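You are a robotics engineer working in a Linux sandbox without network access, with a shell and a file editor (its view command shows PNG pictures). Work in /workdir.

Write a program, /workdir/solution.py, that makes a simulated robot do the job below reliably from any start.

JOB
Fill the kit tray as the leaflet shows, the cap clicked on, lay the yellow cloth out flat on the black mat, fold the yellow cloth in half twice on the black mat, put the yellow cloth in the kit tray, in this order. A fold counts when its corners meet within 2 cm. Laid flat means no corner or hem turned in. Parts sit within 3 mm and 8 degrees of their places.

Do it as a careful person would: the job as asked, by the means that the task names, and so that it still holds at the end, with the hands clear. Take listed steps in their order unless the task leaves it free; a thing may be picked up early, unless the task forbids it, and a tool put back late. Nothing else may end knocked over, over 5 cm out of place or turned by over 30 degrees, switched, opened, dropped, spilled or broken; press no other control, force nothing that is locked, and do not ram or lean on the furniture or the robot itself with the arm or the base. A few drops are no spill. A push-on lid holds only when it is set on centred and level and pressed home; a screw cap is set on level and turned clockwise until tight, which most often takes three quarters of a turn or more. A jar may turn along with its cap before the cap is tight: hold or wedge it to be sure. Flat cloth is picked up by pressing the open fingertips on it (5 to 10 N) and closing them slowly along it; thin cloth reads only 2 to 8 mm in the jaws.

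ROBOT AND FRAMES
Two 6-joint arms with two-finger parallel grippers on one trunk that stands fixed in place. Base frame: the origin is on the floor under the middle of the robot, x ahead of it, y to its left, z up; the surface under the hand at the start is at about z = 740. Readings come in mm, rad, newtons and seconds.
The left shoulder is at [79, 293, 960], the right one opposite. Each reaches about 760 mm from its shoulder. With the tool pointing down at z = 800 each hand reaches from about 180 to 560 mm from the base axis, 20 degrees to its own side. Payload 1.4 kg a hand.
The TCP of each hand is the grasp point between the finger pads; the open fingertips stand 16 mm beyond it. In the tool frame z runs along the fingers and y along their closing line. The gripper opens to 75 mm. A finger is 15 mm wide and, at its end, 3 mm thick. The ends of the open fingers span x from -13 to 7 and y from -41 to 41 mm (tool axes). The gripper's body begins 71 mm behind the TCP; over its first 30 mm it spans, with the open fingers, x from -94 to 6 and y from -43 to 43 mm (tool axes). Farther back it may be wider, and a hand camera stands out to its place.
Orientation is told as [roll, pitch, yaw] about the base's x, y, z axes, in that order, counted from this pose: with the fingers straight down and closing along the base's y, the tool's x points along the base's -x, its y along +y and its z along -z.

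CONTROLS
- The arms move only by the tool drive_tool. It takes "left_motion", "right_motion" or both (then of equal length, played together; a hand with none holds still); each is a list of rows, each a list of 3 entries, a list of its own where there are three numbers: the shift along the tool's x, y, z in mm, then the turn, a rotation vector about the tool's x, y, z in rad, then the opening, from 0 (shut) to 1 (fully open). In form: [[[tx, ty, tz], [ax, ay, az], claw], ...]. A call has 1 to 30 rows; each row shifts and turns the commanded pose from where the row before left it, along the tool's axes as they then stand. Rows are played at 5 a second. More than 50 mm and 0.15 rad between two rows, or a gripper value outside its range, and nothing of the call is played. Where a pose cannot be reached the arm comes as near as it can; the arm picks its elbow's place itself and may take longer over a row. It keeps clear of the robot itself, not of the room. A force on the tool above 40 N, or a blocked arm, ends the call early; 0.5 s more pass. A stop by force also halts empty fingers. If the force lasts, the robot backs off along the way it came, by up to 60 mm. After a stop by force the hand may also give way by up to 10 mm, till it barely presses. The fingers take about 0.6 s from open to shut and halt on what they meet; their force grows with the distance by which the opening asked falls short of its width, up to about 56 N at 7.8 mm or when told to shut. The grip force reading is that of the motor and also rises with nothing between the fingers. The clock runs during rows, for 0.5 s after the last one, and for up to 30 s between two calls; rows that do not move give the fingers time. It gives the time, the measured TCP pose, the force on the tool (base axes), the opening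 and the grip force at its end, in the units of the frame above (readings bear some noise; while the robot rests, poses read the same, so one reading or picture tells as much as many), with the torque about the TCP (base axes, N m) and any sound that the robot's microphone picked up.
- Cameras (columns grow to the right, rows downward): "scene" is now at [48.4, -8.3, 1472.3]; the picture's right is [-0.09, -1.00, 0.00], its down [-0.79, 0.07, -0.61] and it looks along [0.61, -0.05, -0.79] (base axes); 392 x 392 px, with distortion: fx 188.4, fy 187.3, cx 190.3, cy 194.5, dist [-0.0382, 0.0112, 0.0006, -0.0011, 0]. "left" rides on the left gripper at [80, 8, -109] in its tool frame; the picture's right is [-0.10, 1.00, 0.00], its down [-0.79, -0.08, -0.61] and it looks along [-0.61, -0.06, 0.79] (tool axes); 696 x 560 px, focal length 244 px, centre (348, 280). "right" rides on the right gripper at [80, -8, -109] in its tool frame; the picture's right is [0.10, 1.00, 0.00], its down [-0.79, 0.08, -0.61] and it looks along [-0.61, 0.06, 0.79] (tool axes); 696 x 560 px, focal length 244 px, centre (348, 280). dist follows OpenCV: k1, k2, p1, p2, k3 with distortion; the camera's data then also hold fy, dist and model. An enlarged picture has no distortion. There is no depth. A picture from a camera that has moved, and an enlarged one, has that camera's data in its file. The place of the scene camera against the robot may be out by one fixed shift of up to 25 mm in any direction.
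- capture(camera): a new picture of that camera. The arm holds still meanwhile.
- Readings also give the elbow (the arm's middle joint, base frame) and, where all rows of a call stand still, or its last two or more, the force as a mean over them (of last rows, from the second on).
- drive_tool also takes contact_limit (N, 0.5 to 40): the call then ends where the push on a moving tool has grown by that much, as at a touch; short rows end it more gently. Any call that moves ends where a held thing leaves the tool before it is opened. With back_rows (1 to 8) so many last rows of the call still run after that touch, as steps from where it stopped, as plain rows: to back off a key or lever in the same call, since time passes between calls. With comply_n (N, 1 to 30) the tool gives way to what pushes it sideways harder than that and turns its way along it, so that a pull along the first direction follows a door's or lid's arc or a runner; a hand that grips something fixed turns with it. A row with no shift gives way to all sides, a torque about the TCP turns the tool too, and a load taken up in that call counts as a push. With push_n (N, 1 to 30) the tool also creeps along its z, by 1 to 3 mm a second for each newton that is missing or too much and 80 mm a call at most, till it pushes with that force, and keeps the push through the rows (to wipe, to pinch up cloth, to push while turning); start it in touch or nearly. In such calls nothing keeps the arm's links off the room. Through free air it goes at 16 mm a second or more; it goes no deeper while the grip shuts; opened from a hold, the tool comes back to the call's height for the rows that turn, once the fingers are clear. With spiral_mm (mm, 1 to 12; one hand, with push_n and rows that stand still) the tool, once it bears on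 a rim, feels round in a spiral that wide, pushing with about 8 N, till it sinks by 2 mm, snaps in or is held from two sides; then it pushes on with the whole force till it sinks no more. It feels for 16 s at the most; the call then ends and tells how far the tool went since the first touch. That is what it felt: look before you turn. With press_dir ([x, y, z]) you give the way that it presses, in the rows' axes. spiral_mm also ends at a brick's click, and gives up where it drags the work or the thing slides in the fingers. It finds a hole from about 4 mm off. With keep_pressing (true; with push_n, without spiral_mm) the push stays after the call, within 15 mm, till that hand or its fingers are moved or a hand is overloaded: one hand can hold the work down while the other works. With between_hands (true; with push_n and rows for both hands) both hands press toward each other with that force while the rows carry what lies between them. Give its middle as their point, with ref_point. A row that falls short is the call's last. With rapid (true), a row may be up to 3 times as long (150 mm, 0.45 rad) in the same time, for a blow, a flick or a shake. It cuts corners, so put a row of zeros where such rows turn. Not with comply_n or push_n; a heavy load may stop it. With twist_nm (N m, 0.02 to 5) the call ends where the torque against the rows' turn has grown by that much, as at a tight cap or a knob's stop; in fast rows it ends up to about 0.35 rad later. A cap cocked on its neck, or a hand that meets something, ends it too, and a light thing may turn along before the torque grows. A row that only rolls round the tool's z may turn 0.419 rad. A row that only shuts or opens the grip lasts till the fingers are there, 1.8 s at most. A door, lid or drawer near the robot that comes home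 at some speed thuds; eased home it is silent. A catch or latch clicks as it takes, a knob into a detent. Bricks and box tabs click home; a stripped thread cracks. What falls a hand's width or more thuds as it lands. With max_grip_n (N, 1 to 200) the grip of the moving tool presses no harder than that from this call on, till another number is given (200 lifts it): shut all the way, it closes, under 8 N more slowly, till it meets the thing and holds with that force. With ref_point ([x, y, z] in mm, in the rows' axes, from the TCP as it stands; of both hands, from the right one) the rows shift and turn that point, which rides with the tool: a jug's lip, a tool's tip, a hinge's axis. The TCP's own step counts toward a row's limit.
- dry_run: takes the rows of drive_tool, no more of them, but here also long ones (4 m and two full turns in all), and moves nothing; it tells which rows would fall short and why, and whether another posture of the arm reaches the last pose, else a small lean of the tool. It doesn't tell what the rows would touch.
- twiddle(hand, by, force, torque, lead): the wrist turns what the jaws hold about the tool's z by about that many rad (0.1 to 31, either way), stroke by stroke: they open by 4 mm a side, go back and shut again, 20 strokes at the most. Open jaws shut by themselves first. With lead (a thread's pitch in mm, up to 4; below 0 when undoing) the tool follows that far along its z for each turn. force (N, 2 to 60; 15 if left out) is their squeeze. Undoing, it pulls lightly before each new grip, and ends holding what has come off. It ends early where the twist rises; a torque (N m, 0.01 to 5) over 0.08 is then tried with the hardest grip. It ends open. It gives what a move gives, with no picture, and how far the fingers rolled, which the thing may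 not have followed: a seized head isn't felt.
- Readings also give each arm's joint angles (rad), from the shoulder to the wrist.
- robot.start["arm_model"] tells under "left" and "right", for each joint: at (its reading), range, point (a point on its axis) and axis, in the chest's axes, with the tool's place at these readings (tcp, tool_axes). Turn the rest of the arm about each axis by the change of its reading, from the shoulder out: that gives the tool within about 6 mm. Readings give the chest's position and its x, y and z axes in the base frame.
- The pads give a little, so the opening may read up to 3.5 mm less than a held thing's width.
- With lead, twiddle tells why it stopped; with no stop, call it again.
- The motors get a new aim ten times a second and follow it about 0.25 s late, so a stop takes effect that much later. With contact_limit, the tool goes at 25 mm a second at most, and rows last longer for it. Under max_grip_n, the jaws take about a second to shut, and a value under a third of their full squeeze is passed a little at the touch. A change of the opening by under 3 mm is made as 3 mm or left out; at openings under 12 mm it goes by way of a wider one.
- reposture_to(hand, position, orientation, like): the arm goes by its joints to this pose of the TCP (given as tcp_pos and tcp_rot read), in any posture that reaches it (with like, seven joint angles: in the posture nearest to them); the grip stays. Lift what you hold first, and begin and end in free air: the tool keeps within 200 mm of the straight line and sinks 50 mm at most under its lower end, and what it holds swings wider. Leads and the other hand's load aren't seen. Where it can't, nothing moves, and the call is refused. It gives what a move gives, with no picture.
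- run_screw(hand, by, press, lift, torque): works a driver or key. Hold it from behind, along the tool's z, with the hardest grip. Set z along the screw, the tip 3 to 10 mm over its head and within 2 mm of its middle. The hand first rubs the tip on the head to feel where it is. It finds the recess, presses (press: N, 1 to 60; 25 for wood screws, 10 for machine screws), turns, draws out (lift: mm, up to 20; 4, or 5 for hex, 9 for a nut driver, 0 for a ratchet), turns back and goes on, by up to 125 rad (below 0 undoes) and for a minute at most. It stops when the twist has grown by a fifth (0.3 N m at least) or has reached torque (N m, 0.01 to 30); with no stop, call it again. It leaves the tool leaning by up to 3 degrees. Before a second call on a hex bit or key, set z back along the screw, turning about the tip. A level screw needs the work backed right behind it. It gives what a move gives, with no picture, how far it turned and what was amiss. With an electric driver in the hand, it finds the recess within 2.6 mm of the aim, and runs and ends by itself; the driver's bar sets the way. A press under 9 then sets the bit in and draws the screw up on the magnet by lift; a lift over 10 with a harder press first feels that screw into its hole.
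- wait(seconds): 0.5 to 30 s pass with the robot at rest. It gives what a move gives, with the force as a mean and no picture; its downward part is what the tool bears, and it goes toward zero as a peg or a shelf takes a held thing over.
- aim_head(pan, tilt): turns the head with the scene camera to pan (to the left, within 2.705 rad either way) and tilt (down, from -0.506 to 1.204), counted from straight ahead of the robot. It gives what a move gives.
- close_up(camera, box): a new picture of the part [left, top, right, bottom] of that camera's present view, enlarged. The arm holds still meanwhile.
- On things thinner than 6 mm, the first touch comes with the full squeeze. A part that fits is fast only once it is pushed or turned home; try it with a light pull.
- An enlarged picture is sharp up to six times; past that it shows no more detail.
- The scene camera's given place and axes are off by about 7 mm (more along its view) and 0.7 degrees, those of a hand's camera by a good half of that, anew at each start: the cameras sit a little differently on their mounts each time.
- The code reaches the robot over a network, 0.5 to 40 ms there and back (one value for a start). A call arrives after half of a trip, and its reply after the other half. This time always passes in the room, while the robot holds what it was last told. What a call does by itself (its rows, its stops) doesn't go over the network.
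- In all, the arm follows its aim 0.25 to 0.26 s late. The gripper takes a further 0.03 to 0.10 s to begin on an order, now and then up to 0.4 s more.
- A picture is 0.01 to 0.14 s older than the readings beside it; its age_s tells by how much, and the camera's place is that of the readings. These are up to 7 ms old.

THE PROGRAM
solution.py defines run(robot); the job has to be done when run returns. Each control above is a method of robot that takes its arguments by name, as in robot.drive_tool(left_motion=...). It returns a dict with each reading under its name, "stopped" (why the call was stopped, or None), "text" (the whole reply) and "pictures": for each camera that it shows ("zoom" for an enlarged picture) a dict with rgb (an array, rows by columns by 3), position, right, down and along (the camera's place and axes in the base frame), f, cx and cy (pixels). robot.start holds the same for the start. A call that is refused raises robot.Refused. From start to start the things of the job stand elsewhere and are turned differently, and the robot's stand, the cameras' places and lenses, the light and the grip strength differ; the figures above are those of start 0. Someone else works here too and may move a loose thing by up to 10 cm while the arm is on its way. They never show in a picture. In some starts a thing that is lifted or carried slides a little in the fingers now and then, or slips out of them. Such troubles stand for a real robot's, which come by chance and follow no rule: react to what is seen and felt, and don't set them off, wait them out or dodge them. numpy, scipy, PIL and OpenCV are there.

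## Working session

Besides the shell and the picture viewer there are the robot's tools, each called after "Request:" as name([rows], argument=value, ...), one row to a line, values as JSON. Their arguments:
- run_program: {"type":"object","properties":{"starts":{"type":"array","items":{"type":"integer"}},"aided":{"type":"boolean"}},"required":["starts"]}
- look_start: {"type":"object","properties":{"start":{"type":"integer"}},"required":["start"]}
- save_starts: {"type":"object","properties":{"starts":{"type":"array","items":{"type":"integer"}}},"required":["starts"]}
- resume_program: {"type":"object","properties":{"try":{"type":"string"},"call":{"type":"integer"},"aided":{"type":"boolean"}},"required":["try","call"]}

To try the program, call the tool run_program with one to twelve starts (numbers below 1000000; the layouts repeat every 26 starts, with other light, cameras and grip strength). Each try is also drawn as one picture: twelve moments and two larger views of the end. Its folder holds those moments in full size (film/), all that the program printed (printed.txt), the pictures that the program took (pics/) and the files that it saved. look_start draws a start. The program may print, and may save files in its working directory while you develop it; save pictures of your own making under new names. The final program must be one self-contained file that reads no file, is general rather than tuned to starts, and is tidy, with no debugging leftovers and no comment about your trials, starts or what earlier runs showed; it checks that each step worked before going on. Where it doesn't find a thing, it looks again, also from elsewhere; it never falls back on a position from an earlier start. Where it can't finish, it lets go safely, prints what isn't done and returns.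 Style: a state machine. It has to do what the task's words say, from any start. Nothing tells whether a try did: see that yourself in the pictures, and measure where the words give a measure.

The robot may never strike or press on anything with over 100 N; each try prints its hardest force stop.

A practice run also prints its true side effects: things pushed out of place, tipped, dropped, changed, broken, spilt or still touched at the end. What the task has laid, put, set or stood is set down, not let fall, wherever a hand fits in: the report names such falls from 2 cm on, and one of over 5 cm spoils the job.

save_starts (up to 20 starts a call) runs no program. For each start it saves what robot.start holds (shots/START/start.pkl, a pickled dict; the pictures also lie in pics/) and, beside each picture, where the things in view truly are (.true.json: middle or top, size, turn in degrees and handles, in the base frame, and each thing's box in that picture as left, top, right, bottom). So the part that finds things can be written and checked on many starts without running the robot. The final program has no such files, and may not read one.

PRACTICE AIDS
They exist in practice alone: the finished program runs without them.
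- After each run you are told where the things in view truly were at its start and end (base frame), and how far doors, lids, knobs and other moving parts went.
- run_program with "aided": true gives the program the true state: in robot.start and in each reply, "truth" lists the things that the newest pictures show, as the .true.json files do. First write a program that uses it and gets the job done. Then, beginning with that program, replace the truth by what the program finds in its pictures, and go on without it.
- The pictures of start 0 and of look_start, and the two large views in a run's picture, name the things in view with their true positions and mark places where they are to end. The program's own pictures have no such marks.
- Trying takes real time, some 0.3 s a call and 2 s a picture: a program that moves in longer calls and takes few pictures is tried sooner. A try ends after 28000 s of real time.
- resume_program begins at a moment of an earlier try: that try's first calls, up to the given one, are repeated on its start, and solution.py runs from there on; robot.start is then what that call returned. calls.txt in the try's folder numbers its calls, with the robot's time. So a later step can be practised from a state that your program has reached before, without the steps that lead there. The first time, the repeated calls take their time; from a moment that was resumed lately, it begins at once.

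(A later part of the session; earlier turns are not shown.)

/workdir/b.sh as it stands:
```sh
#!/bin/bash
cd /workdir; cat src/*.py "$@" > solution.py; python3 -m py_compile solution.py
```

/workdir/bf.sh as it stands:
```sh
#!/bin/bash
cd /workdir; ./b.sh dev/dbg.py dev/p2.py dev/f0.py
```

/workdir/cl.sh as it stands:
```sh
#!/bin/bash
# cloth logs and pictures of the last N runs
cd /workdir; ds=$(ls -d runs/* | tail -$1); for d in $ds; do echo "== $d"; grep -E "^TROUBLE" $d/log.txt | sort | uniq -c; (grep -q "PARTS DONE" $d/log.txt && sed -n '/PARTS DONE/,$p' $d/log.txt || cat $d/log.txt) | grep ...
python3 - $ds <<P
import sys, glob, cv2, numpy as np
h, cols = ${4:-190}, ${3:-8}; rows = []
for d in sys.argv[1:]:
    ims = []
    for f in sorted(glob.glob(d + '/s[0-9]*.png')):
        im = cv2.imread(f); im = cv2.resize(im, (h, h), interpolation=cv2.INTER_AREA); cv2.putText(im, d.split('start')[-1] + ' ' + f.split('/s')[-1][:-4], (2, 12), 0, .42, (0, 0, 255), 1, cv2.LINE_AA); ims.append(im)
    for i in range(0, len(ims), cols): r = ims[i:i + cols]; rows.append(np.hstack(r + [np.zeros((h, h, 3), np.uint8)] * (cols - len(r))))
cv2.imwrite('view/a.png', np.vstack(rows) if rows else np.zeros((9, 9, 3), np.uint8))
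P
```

```bash
cd /workdir && cat src/60_cloth_moves.py src/55_cloth_sight.py
```

```text
# ---------------------------------------------------------------- handling cloth

PINCH_GAP = 50.0
APART = 22.0                                # the least gap between the two arms


def crowding(gaps):
    """What it costs that the two arms come this near each other."""
    return np.where(gaps > APART, np.clip((APART + 35 - gaps) / 50, 0, 1) ** 2, np.inf)


def tcp_for(tips, axes):
    """The TCP that puts the lowest point of the shut fingertips at tips."""
    return tips - axes @ [-3.0, 0.0, TIP] + UP * 10 * np.abs(axes[..., 2, :1])


def cheapest_pair(options):
    """The cost and the numbers of the cheapest among one or two arms' (costs, balls) that keep them apart, or None."""
    if min(len(costs) for costs, _ in options) == 0:
        return None
    if len(options) == 1:
        return options[0][0].min(), [options[0][0].argmin()]
    for count, enough in ((1, 0.02), (14, 0.3), (50, np.inf)):
        few = [np.argsort(costs)[np.unique((np.linspace(0, 1, count) ** 3 * (len(costs) - 1)).astype(int))] for costs, _ in options]
        (first, (ones, radii)), (second, (others, _)) = options
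        gaps = ball_gap((ones[few[0], None], radii), (others[None, few[1]], radii))
        sums = first[few[0], None] + second[few[1]] + crowding(gaps.reshape(*gaps.shape[:2], -1).min(-1))
        if sums.min() - first.min() - second.min() < enough:
            return sums.min(), [numbers[i] for numbers, i in zip(few, np.unravel_index(sums.argmin(), sums.shape))]
    return None


class ClothHands:
    """Pinches cloth and carries it along paths of the fingertips."""

    TURN, TILT, ROLL = grid(np.arange(-4, 5) * 0.2, np.arange(-9, 13) * 0.1, np.arange(-4, 5) * 0.24)
    SWIVELS = Rotation.from_euler("ZXY", np.stack([TURN, ROLL, -TILT], -1)).as_matrix()

    def __init__(self, rig):
        self.rig = rig
        self.yaw, self.axes, self.bite = {}, {}, {}
        self.holding = set()

    def tip(self, arm):
        position, axes = arm.goal
        return position - tcp_for(np.zeros(3), axes)

    def postures(self, arm, xy, closing, leeway, senses):
        """The costs, yaws and axes of the ways to pinch at xy with the jaws shutting along the line closing."""
        out = heading(xy - arm.base)
        offs = np.arange(-int(leeway / 0.1), int(leeway / 0.1) + 1) * 0.1
        yaws = heading(closing) + np.concatenate([offs + sense * np.pi / 2 for sense in senses])
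        yaw, tilt = grid(out + wrap(yaws - out), np.arange(-0.5, 0.96, 0.05))
        axes = hand_axes(yaw, tilt)
        stations = at(xy), at(xy, 60), at(xy + towards(out) * 25, 50), at(xy - towards(out) * 15, 50)
        good = np.all([self.rig.allows(arm, tcp_for(tip, axes), axes) for tip in stations], 0)
        cost = 0.5 * np.abs(tilt) + 0.1 * (yaw - out) ** 2 + 4 * (towards(yaw) @ closing) ** 2
        return cost[good], yaw[good], axes[good]

    def plan(self, spots, closings, leeway=0.0, senses=(1, -1)):
        """The cost and each hand's (yaw, axes) for pinching at {arm: xy}, or None."""
        ways = {arm: self.postures(arm, xy, closings[arm], leeway, senses) for arm, xy in spots.items()}
        best = cheapest_pair([(cost, arm.balls(tcp_for(at(spots[arm]), axes), axes)) for arm, (cost, _, axes) in ways.items()])
        return best and (best[0], {arm: (ways[arm][1][i], ways[arm][2][i]) for arm, i in zip(ways, best[1])})

    def pose(self, arm, xy, height):
        return tcp_for(at(xy, height), self.axes[arm]), self.axes[arm]

    def slide(self, strokes, push, gaps=None, rows=7, others=None):
        """Press the fingertips on the bench and draw them along {arm: (from, to)} while the jaws go through gaps."""
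        paths = dict(others or {})
        for arm, (start, end) in strokes.items():
            touches = self.rig.joint_path(arm, [self.pose(arm, xy, 2) for xy in np.linspace(start, end, rows + 1)])
            paths[arm] = [q + arm.give(q, -UP * push) for q in touches]
        claws = None if gaps is None else dict.fromkeys(strokes, np.linspace(*gaps, rows + 1) / FULL_GAP)
        return self.rig.play(paths, claws)

    def shove_plan(self, tracks, turn):
        """The cost and the hands' axes for drawing fingertips along {arm: points} while they turn, or None.

        A hand that does it alone has its jaws open, so both of its fingertips must be level."""
        options, ways = [], {}
        for arm, points in tracks.items():
            out = np.arctan2(*(points - arm.base).T[::-1])
            swing, tilt = grid(np.arange(-6, 7) * 0.3, np.arange(0, 0.91, 0.15))
            axes = hand_axes(out.mean() + swing[:, None] + turn * np.linspace(-0.5, 0.5, len(points)), tilt[:, None],
                             out if len(tracks) == 2 else None)
            good = np.all([self.rig.allows(arm, tcp_for(at(points, h), axes), axes) for h in (0, 60)], (0, 2))
            ways[arm], some = axes[good], [0, len(points) // 2, -1]
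            balls = arm.balls(tcp_for(at(points), axes[good])[:, some], axes[good][:, some])
            options.append(((0.5 * tilt + 0.1 * swing ** 2)[good], balls))
        best = cheapest_pair(options)
        return best and (best[0], {arm: ways[arm][i] for arm, i in zip(ways, best[1])})

    def shove(self, tracks, axes, push=4.0):
        """Press the fingertips on the cloth and draw it along {arm: points}."""
        rig, starts = self.rig, {arm: points[0] for arm, points in tracks.items()}
        self.approach(starts, {arm: (0, axes[arm][0]) for arm in tracks}, 0 if len(tracks) == 2 else 64)
        self.hover(starts, 16)
        rig.settle(*starts, within=2.5)
        self.hover(starts, 2, step=6)
        self.slide({arm: (xy, xy) for arm, xy in starts.items()}, push, rows=1)
        aims = {arm: points[-1] for arm, points in tracks.items()}
        ends = {arm: aims[arm] + self.touch(arm) - starts[arm] for arm in tracks}
        touches = {arm: rig.joint_path(arm, zip(tcp_for(at(tracks[arm], 2), axes[arm]), axes[arm])) for arm in tracks}
        rig.play({arm: [q + arm.give(q, -UP * push) for q in touches[arm]] for arm in tracks})
        self.axes = {arm: axes[arm][-1] for arm in tracks}
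        for _ in range(3):
            strokes = {arm: (xy, xy + ends[arm] - self.touch(arm)) for arm, xy in aims.items()}
            if max(norm(end - start) for start, end in strokes.values()) < 2:
                break
            self.slide(strokes, push, rows=1)
            aims = {arm: end for arm, (_, end) in strokes.items()}
        self.rise({arm: self.touch(arm) for arm in tracks})

    def rise(self, spots):
        """Stop pressing at {arm: xy} and lift the hands off the cloth."""
        self.hover(spots, 4, step=50)
        self.rig.play({arm: np.linspace(arm.aim, self.rig.raised(arm, arm.aim, 45), 5)[1:] for arm in spots})

    def touch(self, arm):
        """Where over the bench the fingertips are."""
        position, axes = arm.pose
        return (position - tcp_for(np.zeros(3), axes))[:2]

    def hover(self, spots, height, **options):
        self.follow({arm: [self.pose(arm, xy, height)] for arm, xy in spots.items()}, **options)

    def follow(self, goals, **options):
        if not self.rig.move(goals, **options):
            raise Trouble("a hand was stopped on its way: " + str(self.rig.reply["stopped"]))

    def adopt(self, ways):
        for arm, way in ways.items():
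            self.yaw[arm], self.axes[arm] = way

    def approach(self, spots, ways, opening):
        self.adopt(ways)
        self.rig.swing({arm: self.rig.joint_path(arm, [self.pose(arm, xy, 60)])[0] for arm, xy in spots.items()},
                       claws=dict.fromkeys(spots, opening / FULL_GAP))

    def pinch(self, spots, opening, push=6.0, yielding=None):
        """Pinch the cloth at {arm: xy}, while a hand that holds it already gives slack; True if all hold it."""
        rig, still = self.rig, {arm: (xy, xy) for arm, xy in spots.items()}
        self.hover(spots, 16, claws=dict.fromkeys(spots, opening / FULL_GAP))
        rig.settle(*spots, within=2.5)
        self.hover(spots, 2, step=6)
        self.slide(still, push, rows=2)
        self.holding |= set(spots)
        others = {}
        if yielding is not None:
            start = self.tip(yielding)[:2]
            slack = unit(next(iter(spots.values())) - start) * opening / 2
            others[yielding] = rig.joint_path(yielding, [self.pose(yielding, start + slack * min(i / 5, 1), 8) for i in range(1, 9)])
        if not self.slide(still, push, (opening, 0), others=others):
            rig.sync(*spots)
            self.slide(still, push, (0, 0), 4)
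        self.hover(spots, 8, claws=dict.fromkeys(spots, 0))
        return self.holds(*spots)

    def take(self, arm, near, outward, opening=42.0, yielding=None):
        """With the hand hovering near it, pinch the point of the cloth that juts outward; True if it holds."""
        rig, other, axes = self.rig, self.rig.other(arm), self.axes[arm]
        for attempt in range(3):
            spots = pinch_spots(rig.hand_view(arm), near, outward, unit(axes[:2, 1]), opening)
            positions, turns = tcp_for(np.array([at(spots), at(spots, 55)]), axes), np.tile(axes, (2, len(spots), 1, 1))
            good = rig.allows(arm, positions, turns, 0.05, 10)
            slack = np.r_[unit(near - self.tip(other)[:2]), 0] * opening / 2 * (yielding is not None)
            good &= ball_gap(arm.balls(positions, turns), other.balls(other.goal[0] + slack, other.goal[1])) > APART - 4
            if not good.all(0).any():
                return False
            spot = spots[good.all(0).argmax()]
            self.hover({arm: spot}, 50, claws={arm: opening / FULL_GAP})
            if self.pinch({arm: spot}, opening, yielding=yielding):
                self.bite[arm] = opening
                return True
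            opening, near, yielding = opening + 10, spot, None
            self.hover({arm: spot}, 55, claws={arm: opening / FULL_GAP})
            self.holding.discard(arm)
        return False

    def spread(self, outward, opening=PINCH_GAP):
        """Let go by undoing the pinch: press on the cloth and draw the outer fingers along {arm: outward}."""
        self.axes = {arm: arm.goal[1] for arm in outward}
        spots = {arm: self.tip(arm)[:2] for arm in outward}
        ends = {}
        for arm, axes in self.axes.items():
            ends[arm] = spots[arm] + axes[:2, 1] * np.sign(axes[:2, 1] @ outward[arm]) * (opening / 2 + 5)
        self.hover(spots, 2, step=6)
        self.slide({arm: (xy, xy) for arm, xy in spots.items()}, 4, rows=2)
        self.slide({arm: (spots[arm], ends[arm]) for arm in spots}, 4, (0, opening + 8))
        self.holding -= set(spots)
        self.rise(ends)

    def holds(self, *arms):
        return all(0.5 < arm.gap < 25 for arm in arms)

    def carry_axes(self, arm, tip, turn, last, level=False, trail=None):
        """The hand's possible axes with its fingertips at tip, what they cost in twist of the cloth, and the arm's balls."""
        axes = rot_z(self.yaw[arm] + turn) @ self.SWIVELS @ rot_z(-self.yaw[arm]) @ self.axes[arm]
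        cost = self.TURN ** 2 + 0.5 * self.TILT ** 2 + 0.5 * self.ROLL ** 2
        if level and last:
            cost = np.where(self.ROLL == 0, cost + 8 * self.TURN ** 2, np.inf)
        if trail is not None:
            lean = self.ROLL * (left_of(towards(self.yaw[arm] + turn)) @ trail)
            cost = cost + 30 * (self.TURN ** 2 + self.TILT ** 2) + (0.75 - lean) * (0.5 + 4 * last)
        good = cost < np.inf
        good[good] = self.rig.allows(arm, tcp_for(tip, axes[good]), axes[good], 0.16, 13)
        for side, height in itertools.product((-28, 28), (2, 50)) if level and last else ():
            good[good] = self.rig.allows(arm, tcp_for(at(tip[:2] + axes[good, :2, 1] * side, height), axes[good]), axes[good], 0.05, 8)
        return axes[good], cost[good], arm.balls(tcp_for(tip, axes[good]), axes[good])

    def carry_cost(self, paths, turns, **ending):
        """What it costs to take the hands, turned by turns, along {arm: points}; inf if they cannot go there."""
        stations, total = list(zip(*paths.values())), 0.0
        for i, turn in reversed(list(enumerate(np.broadcast_to(turns, len(stations))))):
            best = cheapest_pair([self.carry_axes(arm, tip, turn, i == len(stations) - 1, **ending)[1:]
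                                  for arm, tip in zip(paths, stations[i])])
            if best is None:
                return np.inf
            total += best[0] / len(stations)
        return total

    def carry(self, paths, turn=0.0, step=20.0, **ending):
        """Take the fingertips along {arm: points} while the hands turn.

        Level ends with both fingertips equally high; with trail, the fingers lean that way to lay the ridge over."""
        points = np.array([[self.tip(arm)] + list(path) for arm, path in paths.items()])
        way = np.r_[0, np.cumsum(norm(np.diff(points, axis=1)).max(0) + 1e-6)]
        marks = np.concatenate([np.linspace(a, b, int((b - a) / 50) + 2)[1:] for a, b in zip(way, way[1:])])
        tips = np.array([[np.interp(marks, way, values) for values in path.T] for path in points]).transpose(2, 0, 1)
        options, choices = [], []
        for mark, station in zip(marks, tips):
            options.append([self.carry_axes(arm, tip, turn * mark / way[-1], mark == marks[-1], **ending) for arm, tip in zip(paths, station)])
            best = cheapest_pair([option[1:] for option in options[-1]])
            if best is None:
                raise Trouble(f"the cloth cannot be carried to {np.round(station.mean(0))}")
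            choices.append(best[1])
        goals = {}
        for k, arm in enumerate(paths):
            before, total, backs = arm.goal[1][None], np.zeros(1), []
            for option, choice in zip(options, choices):
                axes, cost, balls = option[k]
                if len(paths) == 2:
                    centres, radii = option[1 - k][2]
                    cost = cost + np.minimum(crowding(ball_gap(balls, (centres[choice[1 - k]], radii))), 100)
                sums = total + 4 * (3 - axes.reshape(-1, 9) @ before.reshape(-1, 9).T)
                before, total = axes, sums.min(1) + cost
                backs.append(sums.argmin(1))
            index, goals[arm] = total.argmin(), []
            for station, option, choice, back in list(zip(tips, options, choices, backs))[::-1]:
                choice[k], axes, index = index, option[k][0][index], back[index]
                goals[arm].insert(0, (tcp_for(station[k], axes), axes))
            self.yaw[arm], self.axes[arm] = self.yaw[arm] + turn, rot_z(turn) @ self.axes[arm]
        self.follow(goals, step=step)

    def withdraw(self, *arms):
        """Let go of a ridge that lies on its side: open a little and draw the fingers back."""
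        self.rig.grip(dict.fromkeys(arms, 0.25), 3)
        self.holding -= set(arms)
        backs = {arm: (arm.goal[0] - arm.goal[1][:, 2] * 30, arm.goal[1]) for arm in arms}
        self.rig.move({arm: [back, (back[0] + UP * 50, back[1])] for arm, back in backs.items()}, step=10)

    def lower(self, arms):
        """Bring the hands that hold the cloth down to the bench, over the mat if they can get there; True if they did."""
        mat = self.rig.mat
        for within in (60, 0, np.inf):
            tips = np.array([self.tip(arm) for arm in arms])
            if tips[:, 2].max() < TABLE_Z + 40:
                return True
            offset = at(mat.world(np.clip(mat.local(tips.mean(0)), -within, within)), 25) - tips.mean(0)
            with contextlib.suppress(Trouble):
                self.carry({arm: [tip + offset * [1, 1, 0], tip + offset] for arm, tip in zip(arms, tips)})
                return True
        return False

    def let_go(self):
        """Set the cloth down; if two hands cannot do that, one of them leaves it to the other."""
        while self.holding:
            arms = [arm for arm in self.rig.arms if arm in self.holding]
            arms = arms if self.lower(arms) else arms[:1]
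            self.rig.grip(dict.fromkeys(arms, 0.6), 5)
            self.holding -= set(arms)
            self.rig.park(*arms)

# ---------------------------------------------------------------- seeing cloth

SIDE = 250.0                                # of the square cloth
OUTLINE_BLUR = 1.5                          # outlines in pictures lie this far outside the cloth


def yellowness(rgb):
    return (np.minimum(rgb[..., 0], 1.5 * rgb[..., 1]) - rgb[..., 2] - np.maximum(rgb[..., 1] - rgb[..., 0], 0)) / (rgb.mean(-1) + 30)


def resample(contour, step=1.0):
    """Evenly spaced points along a closed contour."""
    closed = np.vstack([contour, contour[:1]])
    way = np.r_[0, np.cumsum(norm(np.diff(closed, axis=0)))]
    marks = np.arange(0, way[-1] - step / 2, step)
    return np.stack([np.interp(marks, way, values) for values in closed.T], -1)


def area(contour):
    return cross2(contour, np.roll(contour, -1, 0)).sum() / 2


def cloth_outline(views, height, middle, half, cell):
    """The counter-clockwise outline of the largest yellow thing round middle, taken to lie at this height, or None;
    and those points of it where it goes on out of sight."""
    steps = np.arange(-half, half, cell)
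    points = at(middle + np.stack(np.meshgrid(steps, steps), -1), height)
    yellow, seen = np.zeros((2,) + points.shape[:2], bool)
    for view in views:
        pixels = view.project(points)
        fresh = view.sees(pixels) & ~seen
        yellow[fresh], seen = sample(yellowness(view.rgb), pixels[fresh]) > 0.6, seen | fresh
    mask = ndimage.binary_opening(yellow).astype(np.uint8)
    contours = cv2.findContours(mask, cv2.RETR_EXTERNAL, cv2.CHAIN_APPROX_NONE)[0]
    contour = max(contours, key=cv2.contourArea, default=None)
    if contour is None or cv2.contourArea(contour) * cell ** 2 < 2500:
        return None, None
    columns, rows = contour[:, 0].T
    outline = ndimage.gaussian_filter1d(points[rows, columns, :2], 1.2, axis=0, mode="wrap")
    cut = ndimage.binary_dilation(~seen, iterations=3, border_value=1)[rows, columns]
    return resample(outline if area(outline) > 0 else outline[::-1]), outline[cut]


class Corner:
    """A jutting point of an outline, with the lines of the two edges that meet there."""

    def __init__(self, outline, index):
        self.index, self.xy = index, outline[index]
        lines, self.waver = [], 0.0
        for sense in (1, -1):
            points = outline[(index + sense * np.arange(4, 22)) % len(outline)]
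            middle = points.mean(0)
            along = np.linalg.svd(points - middle)[2][0]
            along = along * np.sign(along @ (middle - self.xy))
            self.waver = max(self.waver, np.std(cross2(along, points - middle)))
            lines.append((middle, along))
        (a, self.ahead), (b, self.behind) = lines
        self.angle = (heading(self.behind) - heading(self.ahead)) % (2 * np.pi)
        self.inward = towards(heading(self.ahead) + self.angle / 2)
        apex = a + self.ahead * cross2(b - a, self.behind) / max(cross2(self.ahead, self.behind), 0.05)
        self.blunt = norm(outline - apex).min()
        self.belief = 0.12 + 0.8 * np.exp(-((self.angle - np.pi / 2) / 0.4) ** 2 - (self.blunt / 3) ** 2 - (self.waver / 1.2) ** 2)


def find_corners(outline):
    before, after = np.roll(outline, 9, 0) - outline, np.roll(outline, -9, 0) - outline
    bend = np.arctan2(cross2(-before, after), np.sum(-before * after, -1))
    peaks = (bend == ndimage.maximum_filter1d(bend, 21, mode="wrap")) & (bend > 0.45)
    return [Corner(outline, index) for index in np.flatnonzero(peaks)]


def pinch_spots(view, near, outward, line, opening):
    """The places round near where both open fingertips land on the cloth, as far out along outward as they go, outmost first."""
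    steps = np.arange(-100, 101.0)
    cells = near + np.stack(np.meshgrid(steps, steps, indexing="ij"), -1)
    pixels = view.project(at(cells, 2))
    cloth = (sample(yellowness(view.rgb), pixels) > 0.6) & view.sees(pixels)
    depth = ndimage.distance_transform_edt(ndimage.binary_closing(cloth, iterations=2))
    firm = np.min([ndimage.shift(depth, line * share * opening, order=1) for share in (-0.5, 0, 0.5)], 0) >= 9
    spots = cells[firm & (norm(cells - near) < 65)]
    return spots[np.argsort(-spots @ outward)][:600:3]


class Sheet:
    """The outline of the cloth as it lies, and the four-sided shape that fits it.

    Seen along the heading nearest to yaw, the corners are far left, near left, near right and far right."""

    def __init__(self, outline, yaw=0.0):
        self.outline, self.area = outline, area(outline)
        centre, _, angle = cv2.minAreaRect(outline.astype(np.float32))
        frame = Frame(centre, yaw + wrap(4 * (np.radians(angle) - yaw)) / 4)
        self.tips = (frame.local(outline) @ box_corners([1, 1]).T).argmax(0)
        lines = []
        for first, last in zip(self.tips, np.roll(self.tips, -1)):
            count = max((last - first) % len(outline), 12)
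            points = outline[(first + np.arange(count // 10, count - count // 10)) % len(outline)]
            fit = cv2.fitLine(points.astype(np.float32), cv2.DIST_HUBER, 1.0, 0.01, 0.01).ravel().astype(float)
            along = fit[:2] * np.sign(fit[:2] @ (points[-1] - points[0]))
            lines.append((fit[2:] + left_of(along) * OUTLINE_BLUR, along))
        self.corners = np.array([a + u * cross2(b - a, v) / max(cross2(u, v), 0.3)
                                 for (a, u), (b, v) in zip(lines[-1:] + lines, lines)])
        self.centre = self.corners.mean(0)
        self.edges = np.roll(self.corners, -1, 0) - self.corners
        self.sides = norm(self.edges)
        self.diagonals = norm(self.corners[:2] - self.corners[2:])
        self.frame = Frame(self.centre, heading(self.edges[2] - self.edges[0] + left_of(self.edges[1] - self.edges[3])))
        self.half = np.array([self.sides[::2].mean(), self.sides[1::2].mean()]) / 2
        self.nicks = np.array([norm(outline - corner).min() for corner in self.corners])
        misses = np.abs(np.min(cross2(unit(self.edges), outline[:, None] - self.corners), 1) + OUTLINE_BLUR)
        self.bulge = misses[(norm(outline[:, None] - self.corners) > 1.5 * self.nicks + 15).all(1)].max(initial=0)

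    @property
    def open(self):
        """Whether it is the whole square, but for ripples and tucked corners."""
        return np.abs(self.sides - SIDE).max() < 22 and self.area > SIDE ** 2 * 0.96 and self.nicks.max() < 36 and self.bulge < 11

    @property
    def flat(self):
        """Whether it is the whole square, with no corner or hem turned in."""
        return (self.open and np.abs(self.sides - SIDE - 2).max() < 7 and np.ptp(self.diagonals) < 8
                and self.nicks.max() < 5 and self.bulge < 7)

    @property
    def quartered(self):
        """Whether it is folded twice, with the corners meeting."""
        return np.abs(self.half - 63).max() < 14
```

```bash
cd /workdir && echo "max=3" > dev/params.txt; ./bf.sh; cat src/61_spreading.py
```

```text
# ---------------------------------------------------------------- laying the cloth out

class Grab:
    """Two corners of the cloth's outline, and how likely they are the two ends of one of its hems."""

    def __init__(self, outline, left, right):
        self.left, self.right = left, right
        self.chord = norm(left.xy - right.xy)
        self.line = (left.xy - right.xy) / max(self.chord, 1)
        ahead = (right.index - left.index) % len(outline)
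        arc = min(ahead, len(outline) - ahead)
        facing = [max(corner.ahead @ line, corner.behind @ line) for corner, line in ((left, -self.line), (right, self.line))]
        straight = np.exp(-((self.chord - SIDE + 3) / 16) ** 2) * np.prod([0.5 + 0.5 * np.exp(12 * (cosine - 1)) for cosine in facing])
        self.hem = max(straight, 0.4 * np.exp(-((arc - SIDE) / 25) ** 2))
        self.sense = 1 if cross2(self.line, outline.mean(0) - right.xy) > 0 else -1       # the hands move away from the cloth
        self.worth = left.belief * right.belief * (self.hem + 0.05 * self.chord / SIDE) + 0.01 * self.chord / SIDE


class SpreadHands(ClothHands):
    """Lifts the cloth by its corners until it hangs free, and lays it down again while drawing it along."""

    OPENING = 42.0
    HEM_SPAN = SIDE - 2 * OPENING - 12      # between the fingertips, when they hold the two ends of a hem
    HANG = 290.0

    def __init__(self, rig):
        super().__init__(rig)
        self.lanes, self.hints = None, []

    def free(self, points, margin=8.0):
        """Whether cloth that lies at these points keeps off what stands on the bench."""
        return all((np.abs(frame.local(points)) > half + margin).any(-1).all() for frame, half, _ in self.rig.obstacles.values())

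    def lane_paths(self, place, sense, run, span):
        stations = ((run, self.HANG), (run, 195 + 15 * (sense > 0)), (run - 30, 165 + 15 * (sense > 0)), (run - 90, 140), (50, 35), (0, 15))
        return {arm: [at(place.world([sense * (SIDE / 2 - 9 - back), arm.side * span / 2]), height) for back, height in stations]
                for arm in self.rig.arms}

    def lift_paths(self, ends, place):
        """Paths from the two ends of the held edge up and round, to over the place; and the turn."""
        held, width = Frame(ends.mean(0), heading(ends[0] - ends[1]) - np.pi / 2), norm(ends[0] - ends[1])
        turn = wrap(place.yaw - held.yaw)
        frames = [Frame(held.xy + (place.xy - held.xy) * share, held.yaw + turn * share) for share in np.linspace(0, 1, 6)]
        return {arm: [at(frame.world([0, arm.side * width / 2]), height) for frame, height in zip(frames, (80, 200, 260, 280, 290, 290))]
                for arm in self.rig.arms}, turn

    def find_lanes(self):
        """Places on the mat for the flat cloth, best first, each with the way and the run to lay it there."""
        mat, lanes = self.rig.mat, []
        for yaw, x, y in zip(*grid(mat.yaw + np.arange(-1, 2) * np.pi / 2, [-20, 0, 20, 60, 100], [-38, -20, 0, 20, 38])):
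            place = Frame(mat.world([x, y]), yaw)
            middles = {arm: place.world([0, arm.side * (SIDE / 2 - 12)]) for arm in self.rig.arms}
            halving = abs(yaw) < 1 and self.plan(middles, dict.fromkeys(middles, place.axes[0]))
            if not halving or not self.free(polygon_samples(place.world(box_corners([SIDE / 2] * 2)), 8, 0)[0]):
                continue
            self.adopt(dict.fromkeys(self.rig.arms, (yaw, hand_axes(yaw, 0.3))))
            for sense, run in itertools.product((1, -1), (330, 280)):
                paths = self.lane_paths(place, sense, run, self.HEM_SPAN)
                if min(path[0][0] for path in paths.values()) > 205:
                    swept = place.world(np.stack(grid(-sense * np.arange(130, run - 90, 20), np.arange(-125, 126, 25)), -1))
                    cost = self.carry_cost(paths, 0.0, level=True) + halving[0] + np.hypot(x / 20, y / 38) * 0.1 + (x > 20)
                    lanes.append((place, sense, run, cost + 0.2 * (run < 300) + 0.4 * (not self.free(swept))))
        return sorted((lane for lane in lanes if lane[3] < np.inf), key=lambda lane: lane[3])

    def corners_of(self, outline):
        """The outline's corners, with the belief that each is one of the cloth's own."""
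        corners = [corner for corner in find_corners(outline) if self.rig.mat.local(corner.xy)[0] > -MAT_HALF[0] - 22]
        for xy, belief in self.hints:
            xy = outline[(outline @ xy).argmax()] if norm(xy) < 2 else xy
            nearest = min(corners, key=lambda corner: norm(corner.xy - xy))
            if norm(nearest.xy - xy) < 35:
                nearest.belief = 1 - (1 - nearest.belief) * (1 - belief)
        return corners

    def plan_grab(self, grab):
        """The spots, the postures and the lane for laying the cloth by these two corners, and the cost; or None."""
        left, right = self.rig.arms
        spots = {arm: corner.xy + corner.inward * 13 - arm.side * grab.line * self.OPENING / 2
                 for arm, corner in ((left, grab.left), (right, grab.right))}
        span = max(norm(spots[left] - spots[right]) - self.OPENING + 4, self.HEM_SPAN * (grab.hem > 0.2))
        nearer = {arm: xy - arm.side * grab.line * 17 for arm, xy in spots.items()}
        plan = span > 135 and self.plan(nearer, dict.fromkeys(spots, grab.line), 0.5, senses=(-1,))
        if not plan:
            return None
        self.adopt(plan[1])
        for place, sense, run, cost in [lane for lane in self.lanes if lane[1] == grab.sense][:12]:
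            lift, turn = self.lift_paths(np.array(list(nearer.values())), place)
            if (self.carry_cost(self.lane_paths(place, sense, run, span), turn, level=True) < 2
                    and self.carry_cost(lift, np.linspace(0, turn, 6)) < 2):
                return plan[0] + 0.1 * turn ** 2 + cost, spots, plan[1], (place, sense, run), span
        return None

    def best_grab(self, outline, corners):
        """The most promising pair of corners that the hands can take, with its plan; or None."""
        grabs = [Grab(outline, a, b) for a, b in itertools.permutations(corners, 2) if norm(a.xy - b.xy) > 170]
        best = (0.0, None)
        worths = [grab.worth / self.rig.varied(1.0) ** 3 for grab in grabs]
        for worth, grab in sorted(zip(worths, grabs), key=lambda pair: -pair[0])[:30]:
            plan = worth > best[0] and abs(wrap(heading(grab.line) - np.pi / 2)) < 2.1 and self.plan_grab(grab)
            if plan and worth / (1 + 0.3 * plan[0]) > best[0]:
                best = (worth / (1 + 0.3 * plan[0]), (grab, *plan[1:]))
        return best[1]

    def lay_by_pair(self, grab, spots, ways, lane, span):
        """True if the cloth was lifted by both corners and laid on the mat."""
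        rig, (left, right), (place, sense, _) = self.rig, self.rig.arms, lane
        self.hints = []
        self.approach(spots, ways, self.OPENING)
        if not self.take(left, spots[left], -grab.left.inward, self.OPENING):
            return False
        if not self.take(right, spots[right] + grab.line * 12, -grab.right.inward, self.OPENING, left):
            self.spread({left: grab.line}, self.OPENING)
            return False
        ends = np.array([self.tip(arm)[:2] for arm in rig.arms])
        (lift, turn), width = self.lift_paths(ends, place), norm(ends[0] - ends[1])
        log('   gaps', left.gap, right.gap, 'width', round(width), 'span', round(span), 'turn', round(turn, 2), 'lane', rig.mat.local(place.xy), round(place.yaw, 2), lane[1:], list(self.bite.values()))
        span = max(width, self.HEM_SPAN + 2 * self.OPENING - sum(self.bite.values())) if grab.hem > 0.2 else width - 5
        self.carry({arm: path[:1] for arm, path in lift.items()})
        self.carry({arm: path[1:] for arm, path in lift.items()}, turn)
        paths = self.lane_paths(*lane, span)
        self.carry({arm: path[:1] for arm, path in paths.items()})
        rig.grip(dict.fromkeys(spots, 0), 3)
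        log('   hang', left.gap, right.gap, [(arm.pose[0] - arm.goal[0]).round() for arm in spots]); CLOTH('   hang')
        if G.get('film'):
            FILM('hang')
            for i in range(1, len(paths[left])):
                self.carry({arm: [path[i]] for arm, path in paths.items()}, level=i == len(paths[left]) - 1); FILM('lay')
        else:
            self.carry({arm: path[1:] for arm, path in paths.items()}, level=True)
        kept = self.holds(*spots)
        self.spread({arm: place.axes[1] * arm.side for arm in spots}, self.OPENING)
        for arm, corner in ((left, grab.left), (right, grab.right)):
            self.hints.append((place.world([sense * SIDE / 2, arm.side * (span / 2 + self.OPENING + 6)]), 0.7 * corner.belief))
        self.hints.append((-sense * place.axes[0], 0.6))
        return kept

    def plan_trail(self, corner):
        """The hand, its posture and the path for drawing the cloth out by one corner, so that both hands reach it then; or None."""
        mat, options = self.rig.mat, []
        spot = corner.xy + corner.inward * (13 + self.OPENING / 2)
        for arm, sense in itertools.product(self.rig.arms, (1, -1)):
            plan = self.plan({arm: spot}, {arm: corner.inward}, 0.8, (sense,))
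            if plan is None:
                continue
            self.adopt(plan[1])
            lines = []
            for x, y, way in zip(*grid([-60, -20, 20, 60], [-30, 0, 30, 60], np.arange(16) * np.pi / 8)):
                lane = Frame(mat.world([x, y]), way)
                strip = lane.world(np.stack(grid(np.arange(-190, 171, 30), [-70, 0, 70]), -1))
                if self.free(strip, 20) and mat.local(strip)[:, 0].min() > -165 and strip[:, 0].min() > 200:
                    lines.append((norm(lane.xy - [400, 0]) / 300 + 0.6 * np.cos(way) ** 2, lane))
            for cost, lane in sorted(lines, key=lambda line: line[0])[:24]:
                path = [at(lane.world([along, 0]), height) for along, height in ((-190, 335), (-175, 300), (100, 35), (140, 15))]
                turn = wrap(lane.yaw + sense * np.pi / 2 - plan[1][arm][0] + np.pi)
                options.append((cost + plan[0] + self.carry_cost({arm: path}, turn, level=True), arm, spot, plan[1], path, turn))
        best = min(options, key=lambda option: option[0], default=(np.inf,))
        return best[1:] if best[0] < np.inf else None

    def trail(self, corner, arm, spot, ways, path, turn):
        """True if the cloth was lifted by the corner and drawn out behind it."""
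        self.hints = []
        self.approach({arm: spot}, ways, self.OPENING)
        if not self.take(arm, spot, -corner.inward, self.OPENING):
            return False
        start, way = self.tip(arm), unit(path[-1] - path[0] - UP * (path[-1] - path[0])[2])[:2]
        log('   gap', arm.gap, arm.name, 'turn', round(turn, 2), self.rig.mat.local(np.array(path)[[0, -1]]).round())
        self.carry({arm: [start + UP * 70, at(start + (path[0] - start) * 0.3, 280), path[0]]}, turn)
        self.rig.grip({arm: 0}, 3); CLOTH('   hang')
        self.carry({arm: path[1:]}, level=True)
        kept = self.holds(arm)
        self.spread({arm: way}, self.OPENING)
        self.hints = [(path[-1][:2] + way * (self.OPENING + 10), 0.8 * corner.belief), (-way, 0.8)]
        return kept

    def plan_stroke(self, starts, ends):
        """The cost, the tracks and the axes for drawing two points of the cloth to their ends, or None."""
        count, plans = int(norm(ends - starts).max() / 12) + 3, []
        for arms in (self.rig.arms, self.rig.arms[::-1]):
            tracks = {arm: np.linspace(start, end, count) for arm, start, end in zip(arms, starts, ends)}
            plan = self.shove_plan(tracks, 0.0)
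            if plan is not None:
                plans.append((plan[0], tracks, plan[1]))
        return min(plans, key=lambda plan: plan[0], default=None)

    def plan_roll(self, sheet, k):
        """A stroke that rolls out a tucked corner: pressed behind its flap, the cloth is drawn away from it."""
        inward, nick = unit(sheet.centre - sheet.corners[k]), sheet.nicks[k]
        shift = inward * (20 + 2 * nick)
        if self.rig.mat.local(sheet.corners + shift)[:, 0].min() < -MAT_HALF[0] - 22 or not self.free(sheet.outline + shift, 0):
            return None
        for depth, aside in ((290, 0), (255, 0), (230, 60), (230, -60), (190, 100), (190, -100)):
            starts = sheet.corners[k] + np.array([inward * (2 * nick + 15), inward * depth + left_of(inward) * aside])
            plan = self.plan_stroke(starts, starts + shift)
            if plan is not None:
                return plan
        return None

    def fetch(self, spot):
        """True if the cloth was pinched at this spot and set down on the mat."""
        plans = [self.plan({arm: spot}, {arm: left_of(unit(spot - arm.base))}, 1.0) for arm in self.rig.arms]
        if not any(plans):
            return False
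        ways = min(filter(None, plans), key=lambda plan: plan[0])[1]
        spots = dict.fromkeys(ways, spot)
        self.approach(spots, ways, self.OPENING)
        held = self.pinch(spots, self.OPENING)
        self.carry(dict.fromkeys(ways, [at(spot, 60), at(spot + (self.rig.mat.xy - spot) * 0.3, 220)]))
        self.let_go()
        return held

    def plan_smoothing(self, sheet, place):
        """A stroke on two opposite corners that presses them down, squares the cloth up and takes it towards the place."""
        yaw = sheet.frame.yaw + np.clip(wrap(4 * (place.yaw - sheet.frame.yaw)) / 4, -0.25, 0.25)
        aims = Frame(place.xy, yaw).world(box_corners([SIDE / 2 + 2] * 2))
        inward = unit(sheet.centre - sheet.corners)
        needs = np.maximum(sheet.nicks[:2], sheet.nicks[2:]) - sheet.diagonals / 3
        for depth, k in itertools.product((20, 45, 80), np.argsort(-needs)):
            plan = self.plan_stroke((sheet.corners + inward * depth)[k::2], (aims + unit(place.xy - aims) * depth)[k::2])
            if plan is not None:
                return plan
        return None
```

Request:
resume_program(try="151_start43", call=420, aided=true)

```text
start 43: the program ran to its end; ended at 798 s after 126 calls; force stops 0; side effects: none; picture: runs/159_start43/film.png
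truly, at the start (base frame, mm): screen spray middle [667.0, 348.0, 784.0], turned -114.0 degrees; dust brush middle [595.0, 169.0, 776.0], turned -62.0 degrees; swab tube middle [460.0, -7.0, 773.0], turned -99.0 degrees; spray cap middle [569.0, 326.0, 753.0], turned -84.0 degrees; yellow cloth middle [308.0, 519.0, 759.0], its own corners [[339.0, 643.0, 743.0], [314.0, 533.0, 741.0], [382.0, 456.0, 741.0], [211.0, 513.0, 741.0]], 31% lying open; black mat top [372.0, 215.0, 740.0], turned -90.0 degrees; kit tray top [495.0, 504.0, 744.0], turned -90.0 degrees; keyboard unit middle [522.0, -447.0, 745.0], turned -88.0 degrees; terminal case middle [585.0, -295.0, 766.0], turned -90.0 degrees; display unit middle [612.0, -447.0, 744.0], turned -92.0 degrees; cell cradle middle [535.0, -570.0, 744.0], turned -90.0 degrees; face plate middle [585.0, -120.0, 755.0], turned -90.0 degrees; panel rest middle [585.0, -120.0, 746.0], turned -90.0 degrees; kit tray middle [495.0, 535.0, 755.0], turned -90.0 degrees; thumb nut middle [505.0, -5.0, 745.0], turned -90.0 degrees
truly, at the end (base frame, mm): screen spray middle [549.0, 626.0, 787.0], turned -49.0 degrees; dust brush middle [489.0, 626.0, 780.0], turned -34.0 degrees; swab tube middle [434.0, 625.0, 777.0], turned 15.0 degrees; spray cap middle [549.0, 626.0, 823.0], turned -51.0 degrees; yellow cloth middle [513.0, 182.0, 749.0], its own corners [[543.0, 312.0, 743.0], [530.0, 93.0, 741.0], [437.0, 120.0, 741.0], [534.0, 310.0, 741.0]], 40% lying open; black mat top [372.0, 215.0, 740.0], turned -90.0 degrees; kit tray top [493.0, 504.0, 744.0], turned -89.0 degrees; kit tray middle [493.0, 535.0, 755.0], turned -89.0 degrees
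```

Request:
resume_program(try="135_start52", call=412, aided=true)

```text
start 52: the program ran to its end; ended at 747 s after 109 calls; force stops 0; side effects: none; picture: runs/160_start52/film.png
truly, at the start (base frame, mm): screen spray middle [591.0, -108.0, 784.0], turned 45.0 degrees; dust brush middle [651.0, -20.0, 776.0], turned -88.0 degrees; swab tube middle [415.0, -90.0, 773.0], turned 63.0 degrees; spray cap middle [590.0, -185.0, 753.0], turned 167.0 degrees; yellow cloth middle [351.0, 150.0, 757.0], its own corners [[366.0, 262.0, 742.0], [384.0, 178.0, 741.0], [425.0, 74.0, 741.0], [253.0, 154.0, 741.0]], 32% lying open; black mat top [422.0, -135.0, 740.0], turned -90.0 degrees; kit tray top [545.0, 154.0, 744.0], turned -90.0 degrees; kit tray middle [545.0, 185.0, 755.0], turned -90.0 degrees; thumb nut middle [555.0, -355.0, 745.0], turned -90.0 degrees; thumb nut middle [607.0, -355.0, 745.0], turned -90.0 degrees; face plate middle [635.0, -470.0, 755.0], turned -90.0 degrees; panel rest middle [635.0, -470.0, 746.0], turned -90.0 degrees; thumb nut middle [659.0, -355.0, 745.0], turned -90.0 degrees
truly, at the end (base frame, mm): screen spray middle [599.0, 276.0, 787.0], turned 156.0 degrees; dust brush middle [539.0, 276.0, 780.0], turned -62.0 degrees; swab tube middle [484.0, 275.0, 777.0], turned 141.0 degrees; spray cap middle [599.0, 276.0, 823.0], turned -118.0 degrees; yellow cloth middle [413.0, -142.0, 742.0], its own corners [[543.0, -268.0, 741.0], [292.0, -269.0, 741.0], [285.0, -18.0, 741.0], [516.0, -38.0, 741.0]], 99% lying open; black mat top [422.0, -135.0, 740.0], turned -90.0 degrees; kit tray top [543.0, 154.0, 744.0], turned -90.0 degrees
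```

Request:
resume_program(try="152_start53", call=444, aided=true)

```text
start 53: the program ran to its end; ended at 754 s after 101 calls; force stops 0; side effects: none; picture: runs/161_start53/film.png
truly, at the start (base frame, mm): screen spray middle [452.0, 51.0, 784.0], turned -21.0 degrees; dust brush middle [631.0, -18.0, 776.0], turned -145.0 degrees; swab tube middle [613.0, 40.0, 773.0], turned 82.0 degrees; spray cap middle [372.0, 131.0, 753.0], turned -147.0 degrees; yellow cloth middle [282.0, 377.0, 756.0], its own corners [[271.0, 496.0, 742.0], [249.0, 396.0, 741.0], [366.0, 311.0, 741.0], [185.0, 366.0, 738.0]], 33% lying open; black mat top [372.0, 65.0, 740.0], turned -90.0 degrees; kit tray top [495.0, 354.0, 744.0], turned -90.0 degrees; kit tray middle [495.0, 385.0, 755.0], turned -90.0 degrees; thumb nut middle [505.0, -155.0, 745.0], turned -90.0 degrees; face plate middle [585.0, -270.0, 755.0], turned -90.0 degrees; panel rest middle [585.0, -270.0, 746.0], turned -90.0 degrees; terminal case middle [585.0, -445.0, 766.0], turned -90.0 degrees; thumb nut middle [557.0, -155.0, 745.0], turned -90.0 degrees; keyboard unit middle [522.0, -597.0, 745.0], turned -88.0 degrees; thumb nut middle [609.0, -155.0, 745.0], turned -90.0 degrees; display unit middle [612.0, -597.0, 744.0], turned -92.0 degrees
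truly, at the end (base frame, mm): screen spray middle [545.0, 478.0, 787.0], turned 76.0 degrees; dust brush middle [486.0, 476.0, 780.0], turned -107.0 degrees; swab tube middle [431.0, 474.0, 777.0], turned 131.0 degrees; spray cap middle [545.0, 478.0, 823.0], turned -146.0 degrees; yellow cloth middle [375.0, 70.0, 742.0], its own corners [[250.0, 197.0, 742.0], [493.0, 198.0, 743.0], [503.0, -51.0, 741.0], [249.0, -58.0, 742.0]], 100% lying open; black mat top [372.0, 65.0, 740.0], turned -90.0 degrees; kit tray top [492.0, 354.0, 744.0], turned -88.0 degrees
```

```bash
cd /workdir && ./cl.sh 3 . 6 240
```

```text
== runs/159_start43
      1 TROUBLE the second fold did not take both layers
STATE flatten 570.9 1
  truth [[129,93,1],[128,-162,1],[-127,-158,1],[-129,92,1]] top 8.0 open 0.99 pairs [250,255,255,258,359,361]
#1 call 6 area 65175 sides [255. 247. 251. 257.] diag [356. 358.] nicks [2.3 1.2 0.6 3.4] bulge 4.0
STATE halve 573.1 8
   halve [103.  83.] [ 1. -0.] left turn 0.0
   gaps 2.2 2.2
   lean [('left',(0.66),(0.1)),('right',(0.64),(-0.25))]
    laid near [-7,-3,3] [-7,-5,1] far [-5,3,1] [-4,5,2] tip [17,-115,2] max 253
    swivel near [-7,-33,3] [-6,-34,1] far [-5,3,1] [-4,5,2] tip [35,-112,4] max 256
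STATE quarter 637.6 20
    pinned near [-9,-34,3] [-7,-35,1] far [-7,5,1] [-6,7,2] tip [35,-112,3] max 256
   slip gap 0.0 left cost 0.12 [0.7 0.9] [0.8 0.9] floor 2.0
    slip near [-8,-19,2] [-7,-27,1] far [-7,4,1] [-6,6,2] tip [25,-37,6] max 253
TROUBLE the second fold did not take both layers
STATE survey 675.2 20
STATE flatten 676.0 20
  truth [[82,92,2],[110,-161,2],[108,-160,1],[77,92,1]] top 21.0 open 0.49 pairs [2,5,253,254,255,255]
#2 call 54 area 30485 sides [103. 240. 138. 257.] diag [290. 260.] nicks [7.9 0.5 5.8 5.5] bulge 24.6
STATE lay_out 676.7 21
   grab ((0.22),(0.72),252,([80.,90.]),([ 108.,-160.]))
   gaps 3.3 2.2 width 153 span 154 turn -0.26 lane [ 60. -38.] 0.0 (1,280) [42.0,42.0]
   hang 3.3 2.2 [([-1., 1., 0.]),([-1., 1.,-3.])]
   hang [[-90,53,285],[-93,-107,269],[-18,-67,133],[-94,52,280]] top 307.0 open 0.34 pairs [6,159,160,161,204,207]
STATE flatten 728.8 22
  truth [[198,91,1],[192,-159,1],[165,-166,1],[189,89,1]] top 16.0 open 0.51 pairs [9,28,248,250,256,259]
#3 call 91 area 30200 sides [113.  93. 425. 517.] diag [144. 518.] nicks [  3.8   2.2   0.8 259.5] bulge 18.6
STATE lay_out 737.1 23
   grab ((0.5),(0.82),246,([195., 89.]),([ 189.,-157.]))
   gaps 3.3 2.0 width 160 span 154 turn 0.36 lane [ 60. -38.] 0.0 (1,280) [42.0,42.0]
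   hang 3.3 2.0 [([-2., 0.,-0.]),([-0., 0.,-1.])]
   hang [[-99,58,282],[-73,-117,235],[-95,-115,169],[-102,49,273]] top 305.0 open 0.31 pairs [13,70,173,183,194,207]
STATE flatten 789.3 25
  truth [[171,97,3],[158,-122,1],[65,-95,1],[162,95,1]] top 30.0 open 0.4 pairs [9,97,213,217,219,219]
#4 call 126 area 25048 sides [ 97.  34. 356. 331.] diag [ 94. 325.] nicks [ 5.4  1.  30.  80.1] bulge 114.5
== runs/160_start52
      1 TROUBLE the second fold did not take both layers
STATE flatten 540.5 1
  truth [[133,-121,1],[-122,-116,1],[-119,132,1],[134,136,2]] top 9.0 open 0.99 pairs [248,253,255,257,357,359]
#1 call 6 area 65553 sides [256. 250. 253. 256.] diag [358. 359.] nicks [0.  3.2 2.4 1.3] bulge 5.0
STATE halve 542.9 13
   halve [  63. -125.] [1.   0.04] right turn 0.0
   gaps 2.2 2.2
   lean [('left',(0.65),(-0.2)),('right',(0.66),(0.1))]
    laid near [-2,2,1] [-8,3,2] far [-25,-17,20] [-6,5,22] tip [17,-112,3] max 253
    swivel near [-3,-14,1] [-8,-14,2] far [-26,-18,20] [-6,5,22] tip [34,-108,5] max 254
STATE quarter 617.5 37
    pinned near [-3,-14,1] [-8,-14,3] far [-26,-16,19] [-6,8,22] tip [34,-108,5] max 254
   slip gap 0.0 right cost 0.0 [0.7 0.9] [0.8 0.9] floor 3.0
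    slip near [-3,-10,1] [-7,-9,3] far [-25,-16,20] [-6,7,22] tip [25,-33,10] max 252
TROUBLE the second fold did not take both layers
STATE survey 656.2 37
STATE flatten 657.0 37
  truth [[30,-156,3],[31,-152,1],[75,72,19],[102,84,22]] top 22.0 open 0.5 pairs [5,30,229,233,247,251]
#2 call 54 area 32536 sides [136. 239. 120. 259.] diag [263. 295.] nicks [1.7 6.8 1.  6.5] bulge 11.3
STATE lay_out 657.8 37
   grab ((0.45),(0.86),253,([116., 82.]),([  29.,-156.]))
   gaps 1.8 2.3 width 159 span 154 turn 0.29 lane [0. 0.] 0.03 (1,330) [42.0,42.0]
   hang 1.8 2.3 [([2.,1.,0.]),([-1.,-1., 0.])]
   hang [[-200,-82,278],[-244,-103,79],[-190,123,100],[-231,94,281]] top 307.0 open 0.19 pairs [179,188,205,233,272,282]
STATE flatten 713.5 39
  truth [[121,-133,1],[-129,-137,1],[-137,117,1],[94,97,1]] top 16.0 open 0.99 pairs [232,232,250,254,323,359]
#3 call 93 area 63941 sides [255. 256. 252. 247.] diag [348. 366.] nicks [26.6  7.1  0.3  1.6] bulge 4.1
STATE smooth 721.4 40
   roll False
   stroke ((0.22),[(([ 99.,100.]),([14.,13.])),(([-117.,-119.]),([4.,6.]))])
STATE flatten 738.8 40
  truth [[121,-133,1],[-130,-134,1],[-137,117,1],[94,97,1]] top 16.0 open 0.99 pairs [232,232,251,251,322,359]
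#4 call 109 area 63818 sides [254. 255. 252. 247.] diag [347. 366.] nicks [26.9  6.5  0.4  1.9] bulge 4.2
== runs/161_start53
      1 TROUBLE the second fold did not take both layers
STATE flatten 584.6 1
  truth [[-130,127,2],[126,130,1],[129,-125,1],[-126,-128,1]] top 8.0 open 1.0 pairs [255,255,255,256,361,361]
#1 call 6 area 66205 sides [255. 254. 255. 254.] diag [358. 362.] nicks [1.7 1.1 1.3 2.7] bulge 1.5
STATE halve 586.8 8
   halve [125. 133.] [ 0.98 -0.18] left turn -0.2
   gaps 2.2 2.3
   lean [('left',(0.65),(0.15)),('right',(0.66),(-0.05))]
    laid near [-4,-6,3] [-9,-5,1] far [-4,4,1] [0,4,3] tip [17,-115,3] max 259
    swivel near [-1,-30,3] [-6,-30,1] far [-4,4,1] [0,4,3] tip [34,-112,6] max 258
STATE quarter 643.8 18
    pinned near [-1,-29,3] [-5,-28,1] far [-4,4,1] [0,5,3] tip [34,-112,6] max 257
   slip gap 0.0 left cost 0.22 [0.7 0.9] [0.7 0.7] floor 0.7
    slip near [-1,-26,3] [-5,-26,1] far [-4,4,1] [0,5,3] tip [24,-35,7] max 257
TROUBLE the second fold did not take both layers
STATE survey 680.3 19
STATE flatten 681.0 19
  truth [[95,143,1],[94,138,3],[84,-114,3],[84,-110,1]] top 25.0 open 0.49 pairs [4,5,248,252,253,257]
#2 call 53 area 31389 sides [124. 227. 130. 259.] diag [281. 267.] nicks [13.2  0.8  1.3  8.2] bulge 14.0
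STATE lay_out 681.8 19
   grab ((0.22),(0.65),253,([ 94.,141.]),([  85.,-112.]))
   gaps 2.3 2.0 width 167 span 154 turn 0.01 lane [0. 0.] 0.0 (1,280) [42.0,42.0]
   hang 2.3 2.0 [([-2.,-1., 2.]),([ 2.,-1.,-3.])]
   hang [[-179,114,74],[-155,84,285],[-151,-80,266],[-172,-118,82]] top 313.0 open 0.2 pairs [165,189,214,232,274,287]
STATE flatten 727.6 20
  truth [[-116,135,2],[120,134,2],[131,-116,1],[-122,-116,2]] top 13.0 open 0.98 pairs [236,250,251,253,348,352]
#3 call 85 area 64215 sides [242. 256. 257. 252.] diag [353. 359.] nicks [0.7 3.8 5.6 6. ] bulge 6.9
STATE smooth 733.7 20
   roll False
   stroke ((0.0),[(([109.,116.]),([ 4.,-3.])),(([-111.,-106.]),([-2.,-7.]))])
STATE flatten 749.2 21
  truth [[-122,132,2],[121,133,3],[131,-116,1],[-123,-123,2]] top 13.0 open 1.0 pairs [243,249,254,255,354,354]
#4 call 101 area 65117 sides [248. 257. 256. 252.] diag [355. 360.] nicks [0.6 4.3 2.7 4.7] bulge 4.4
```

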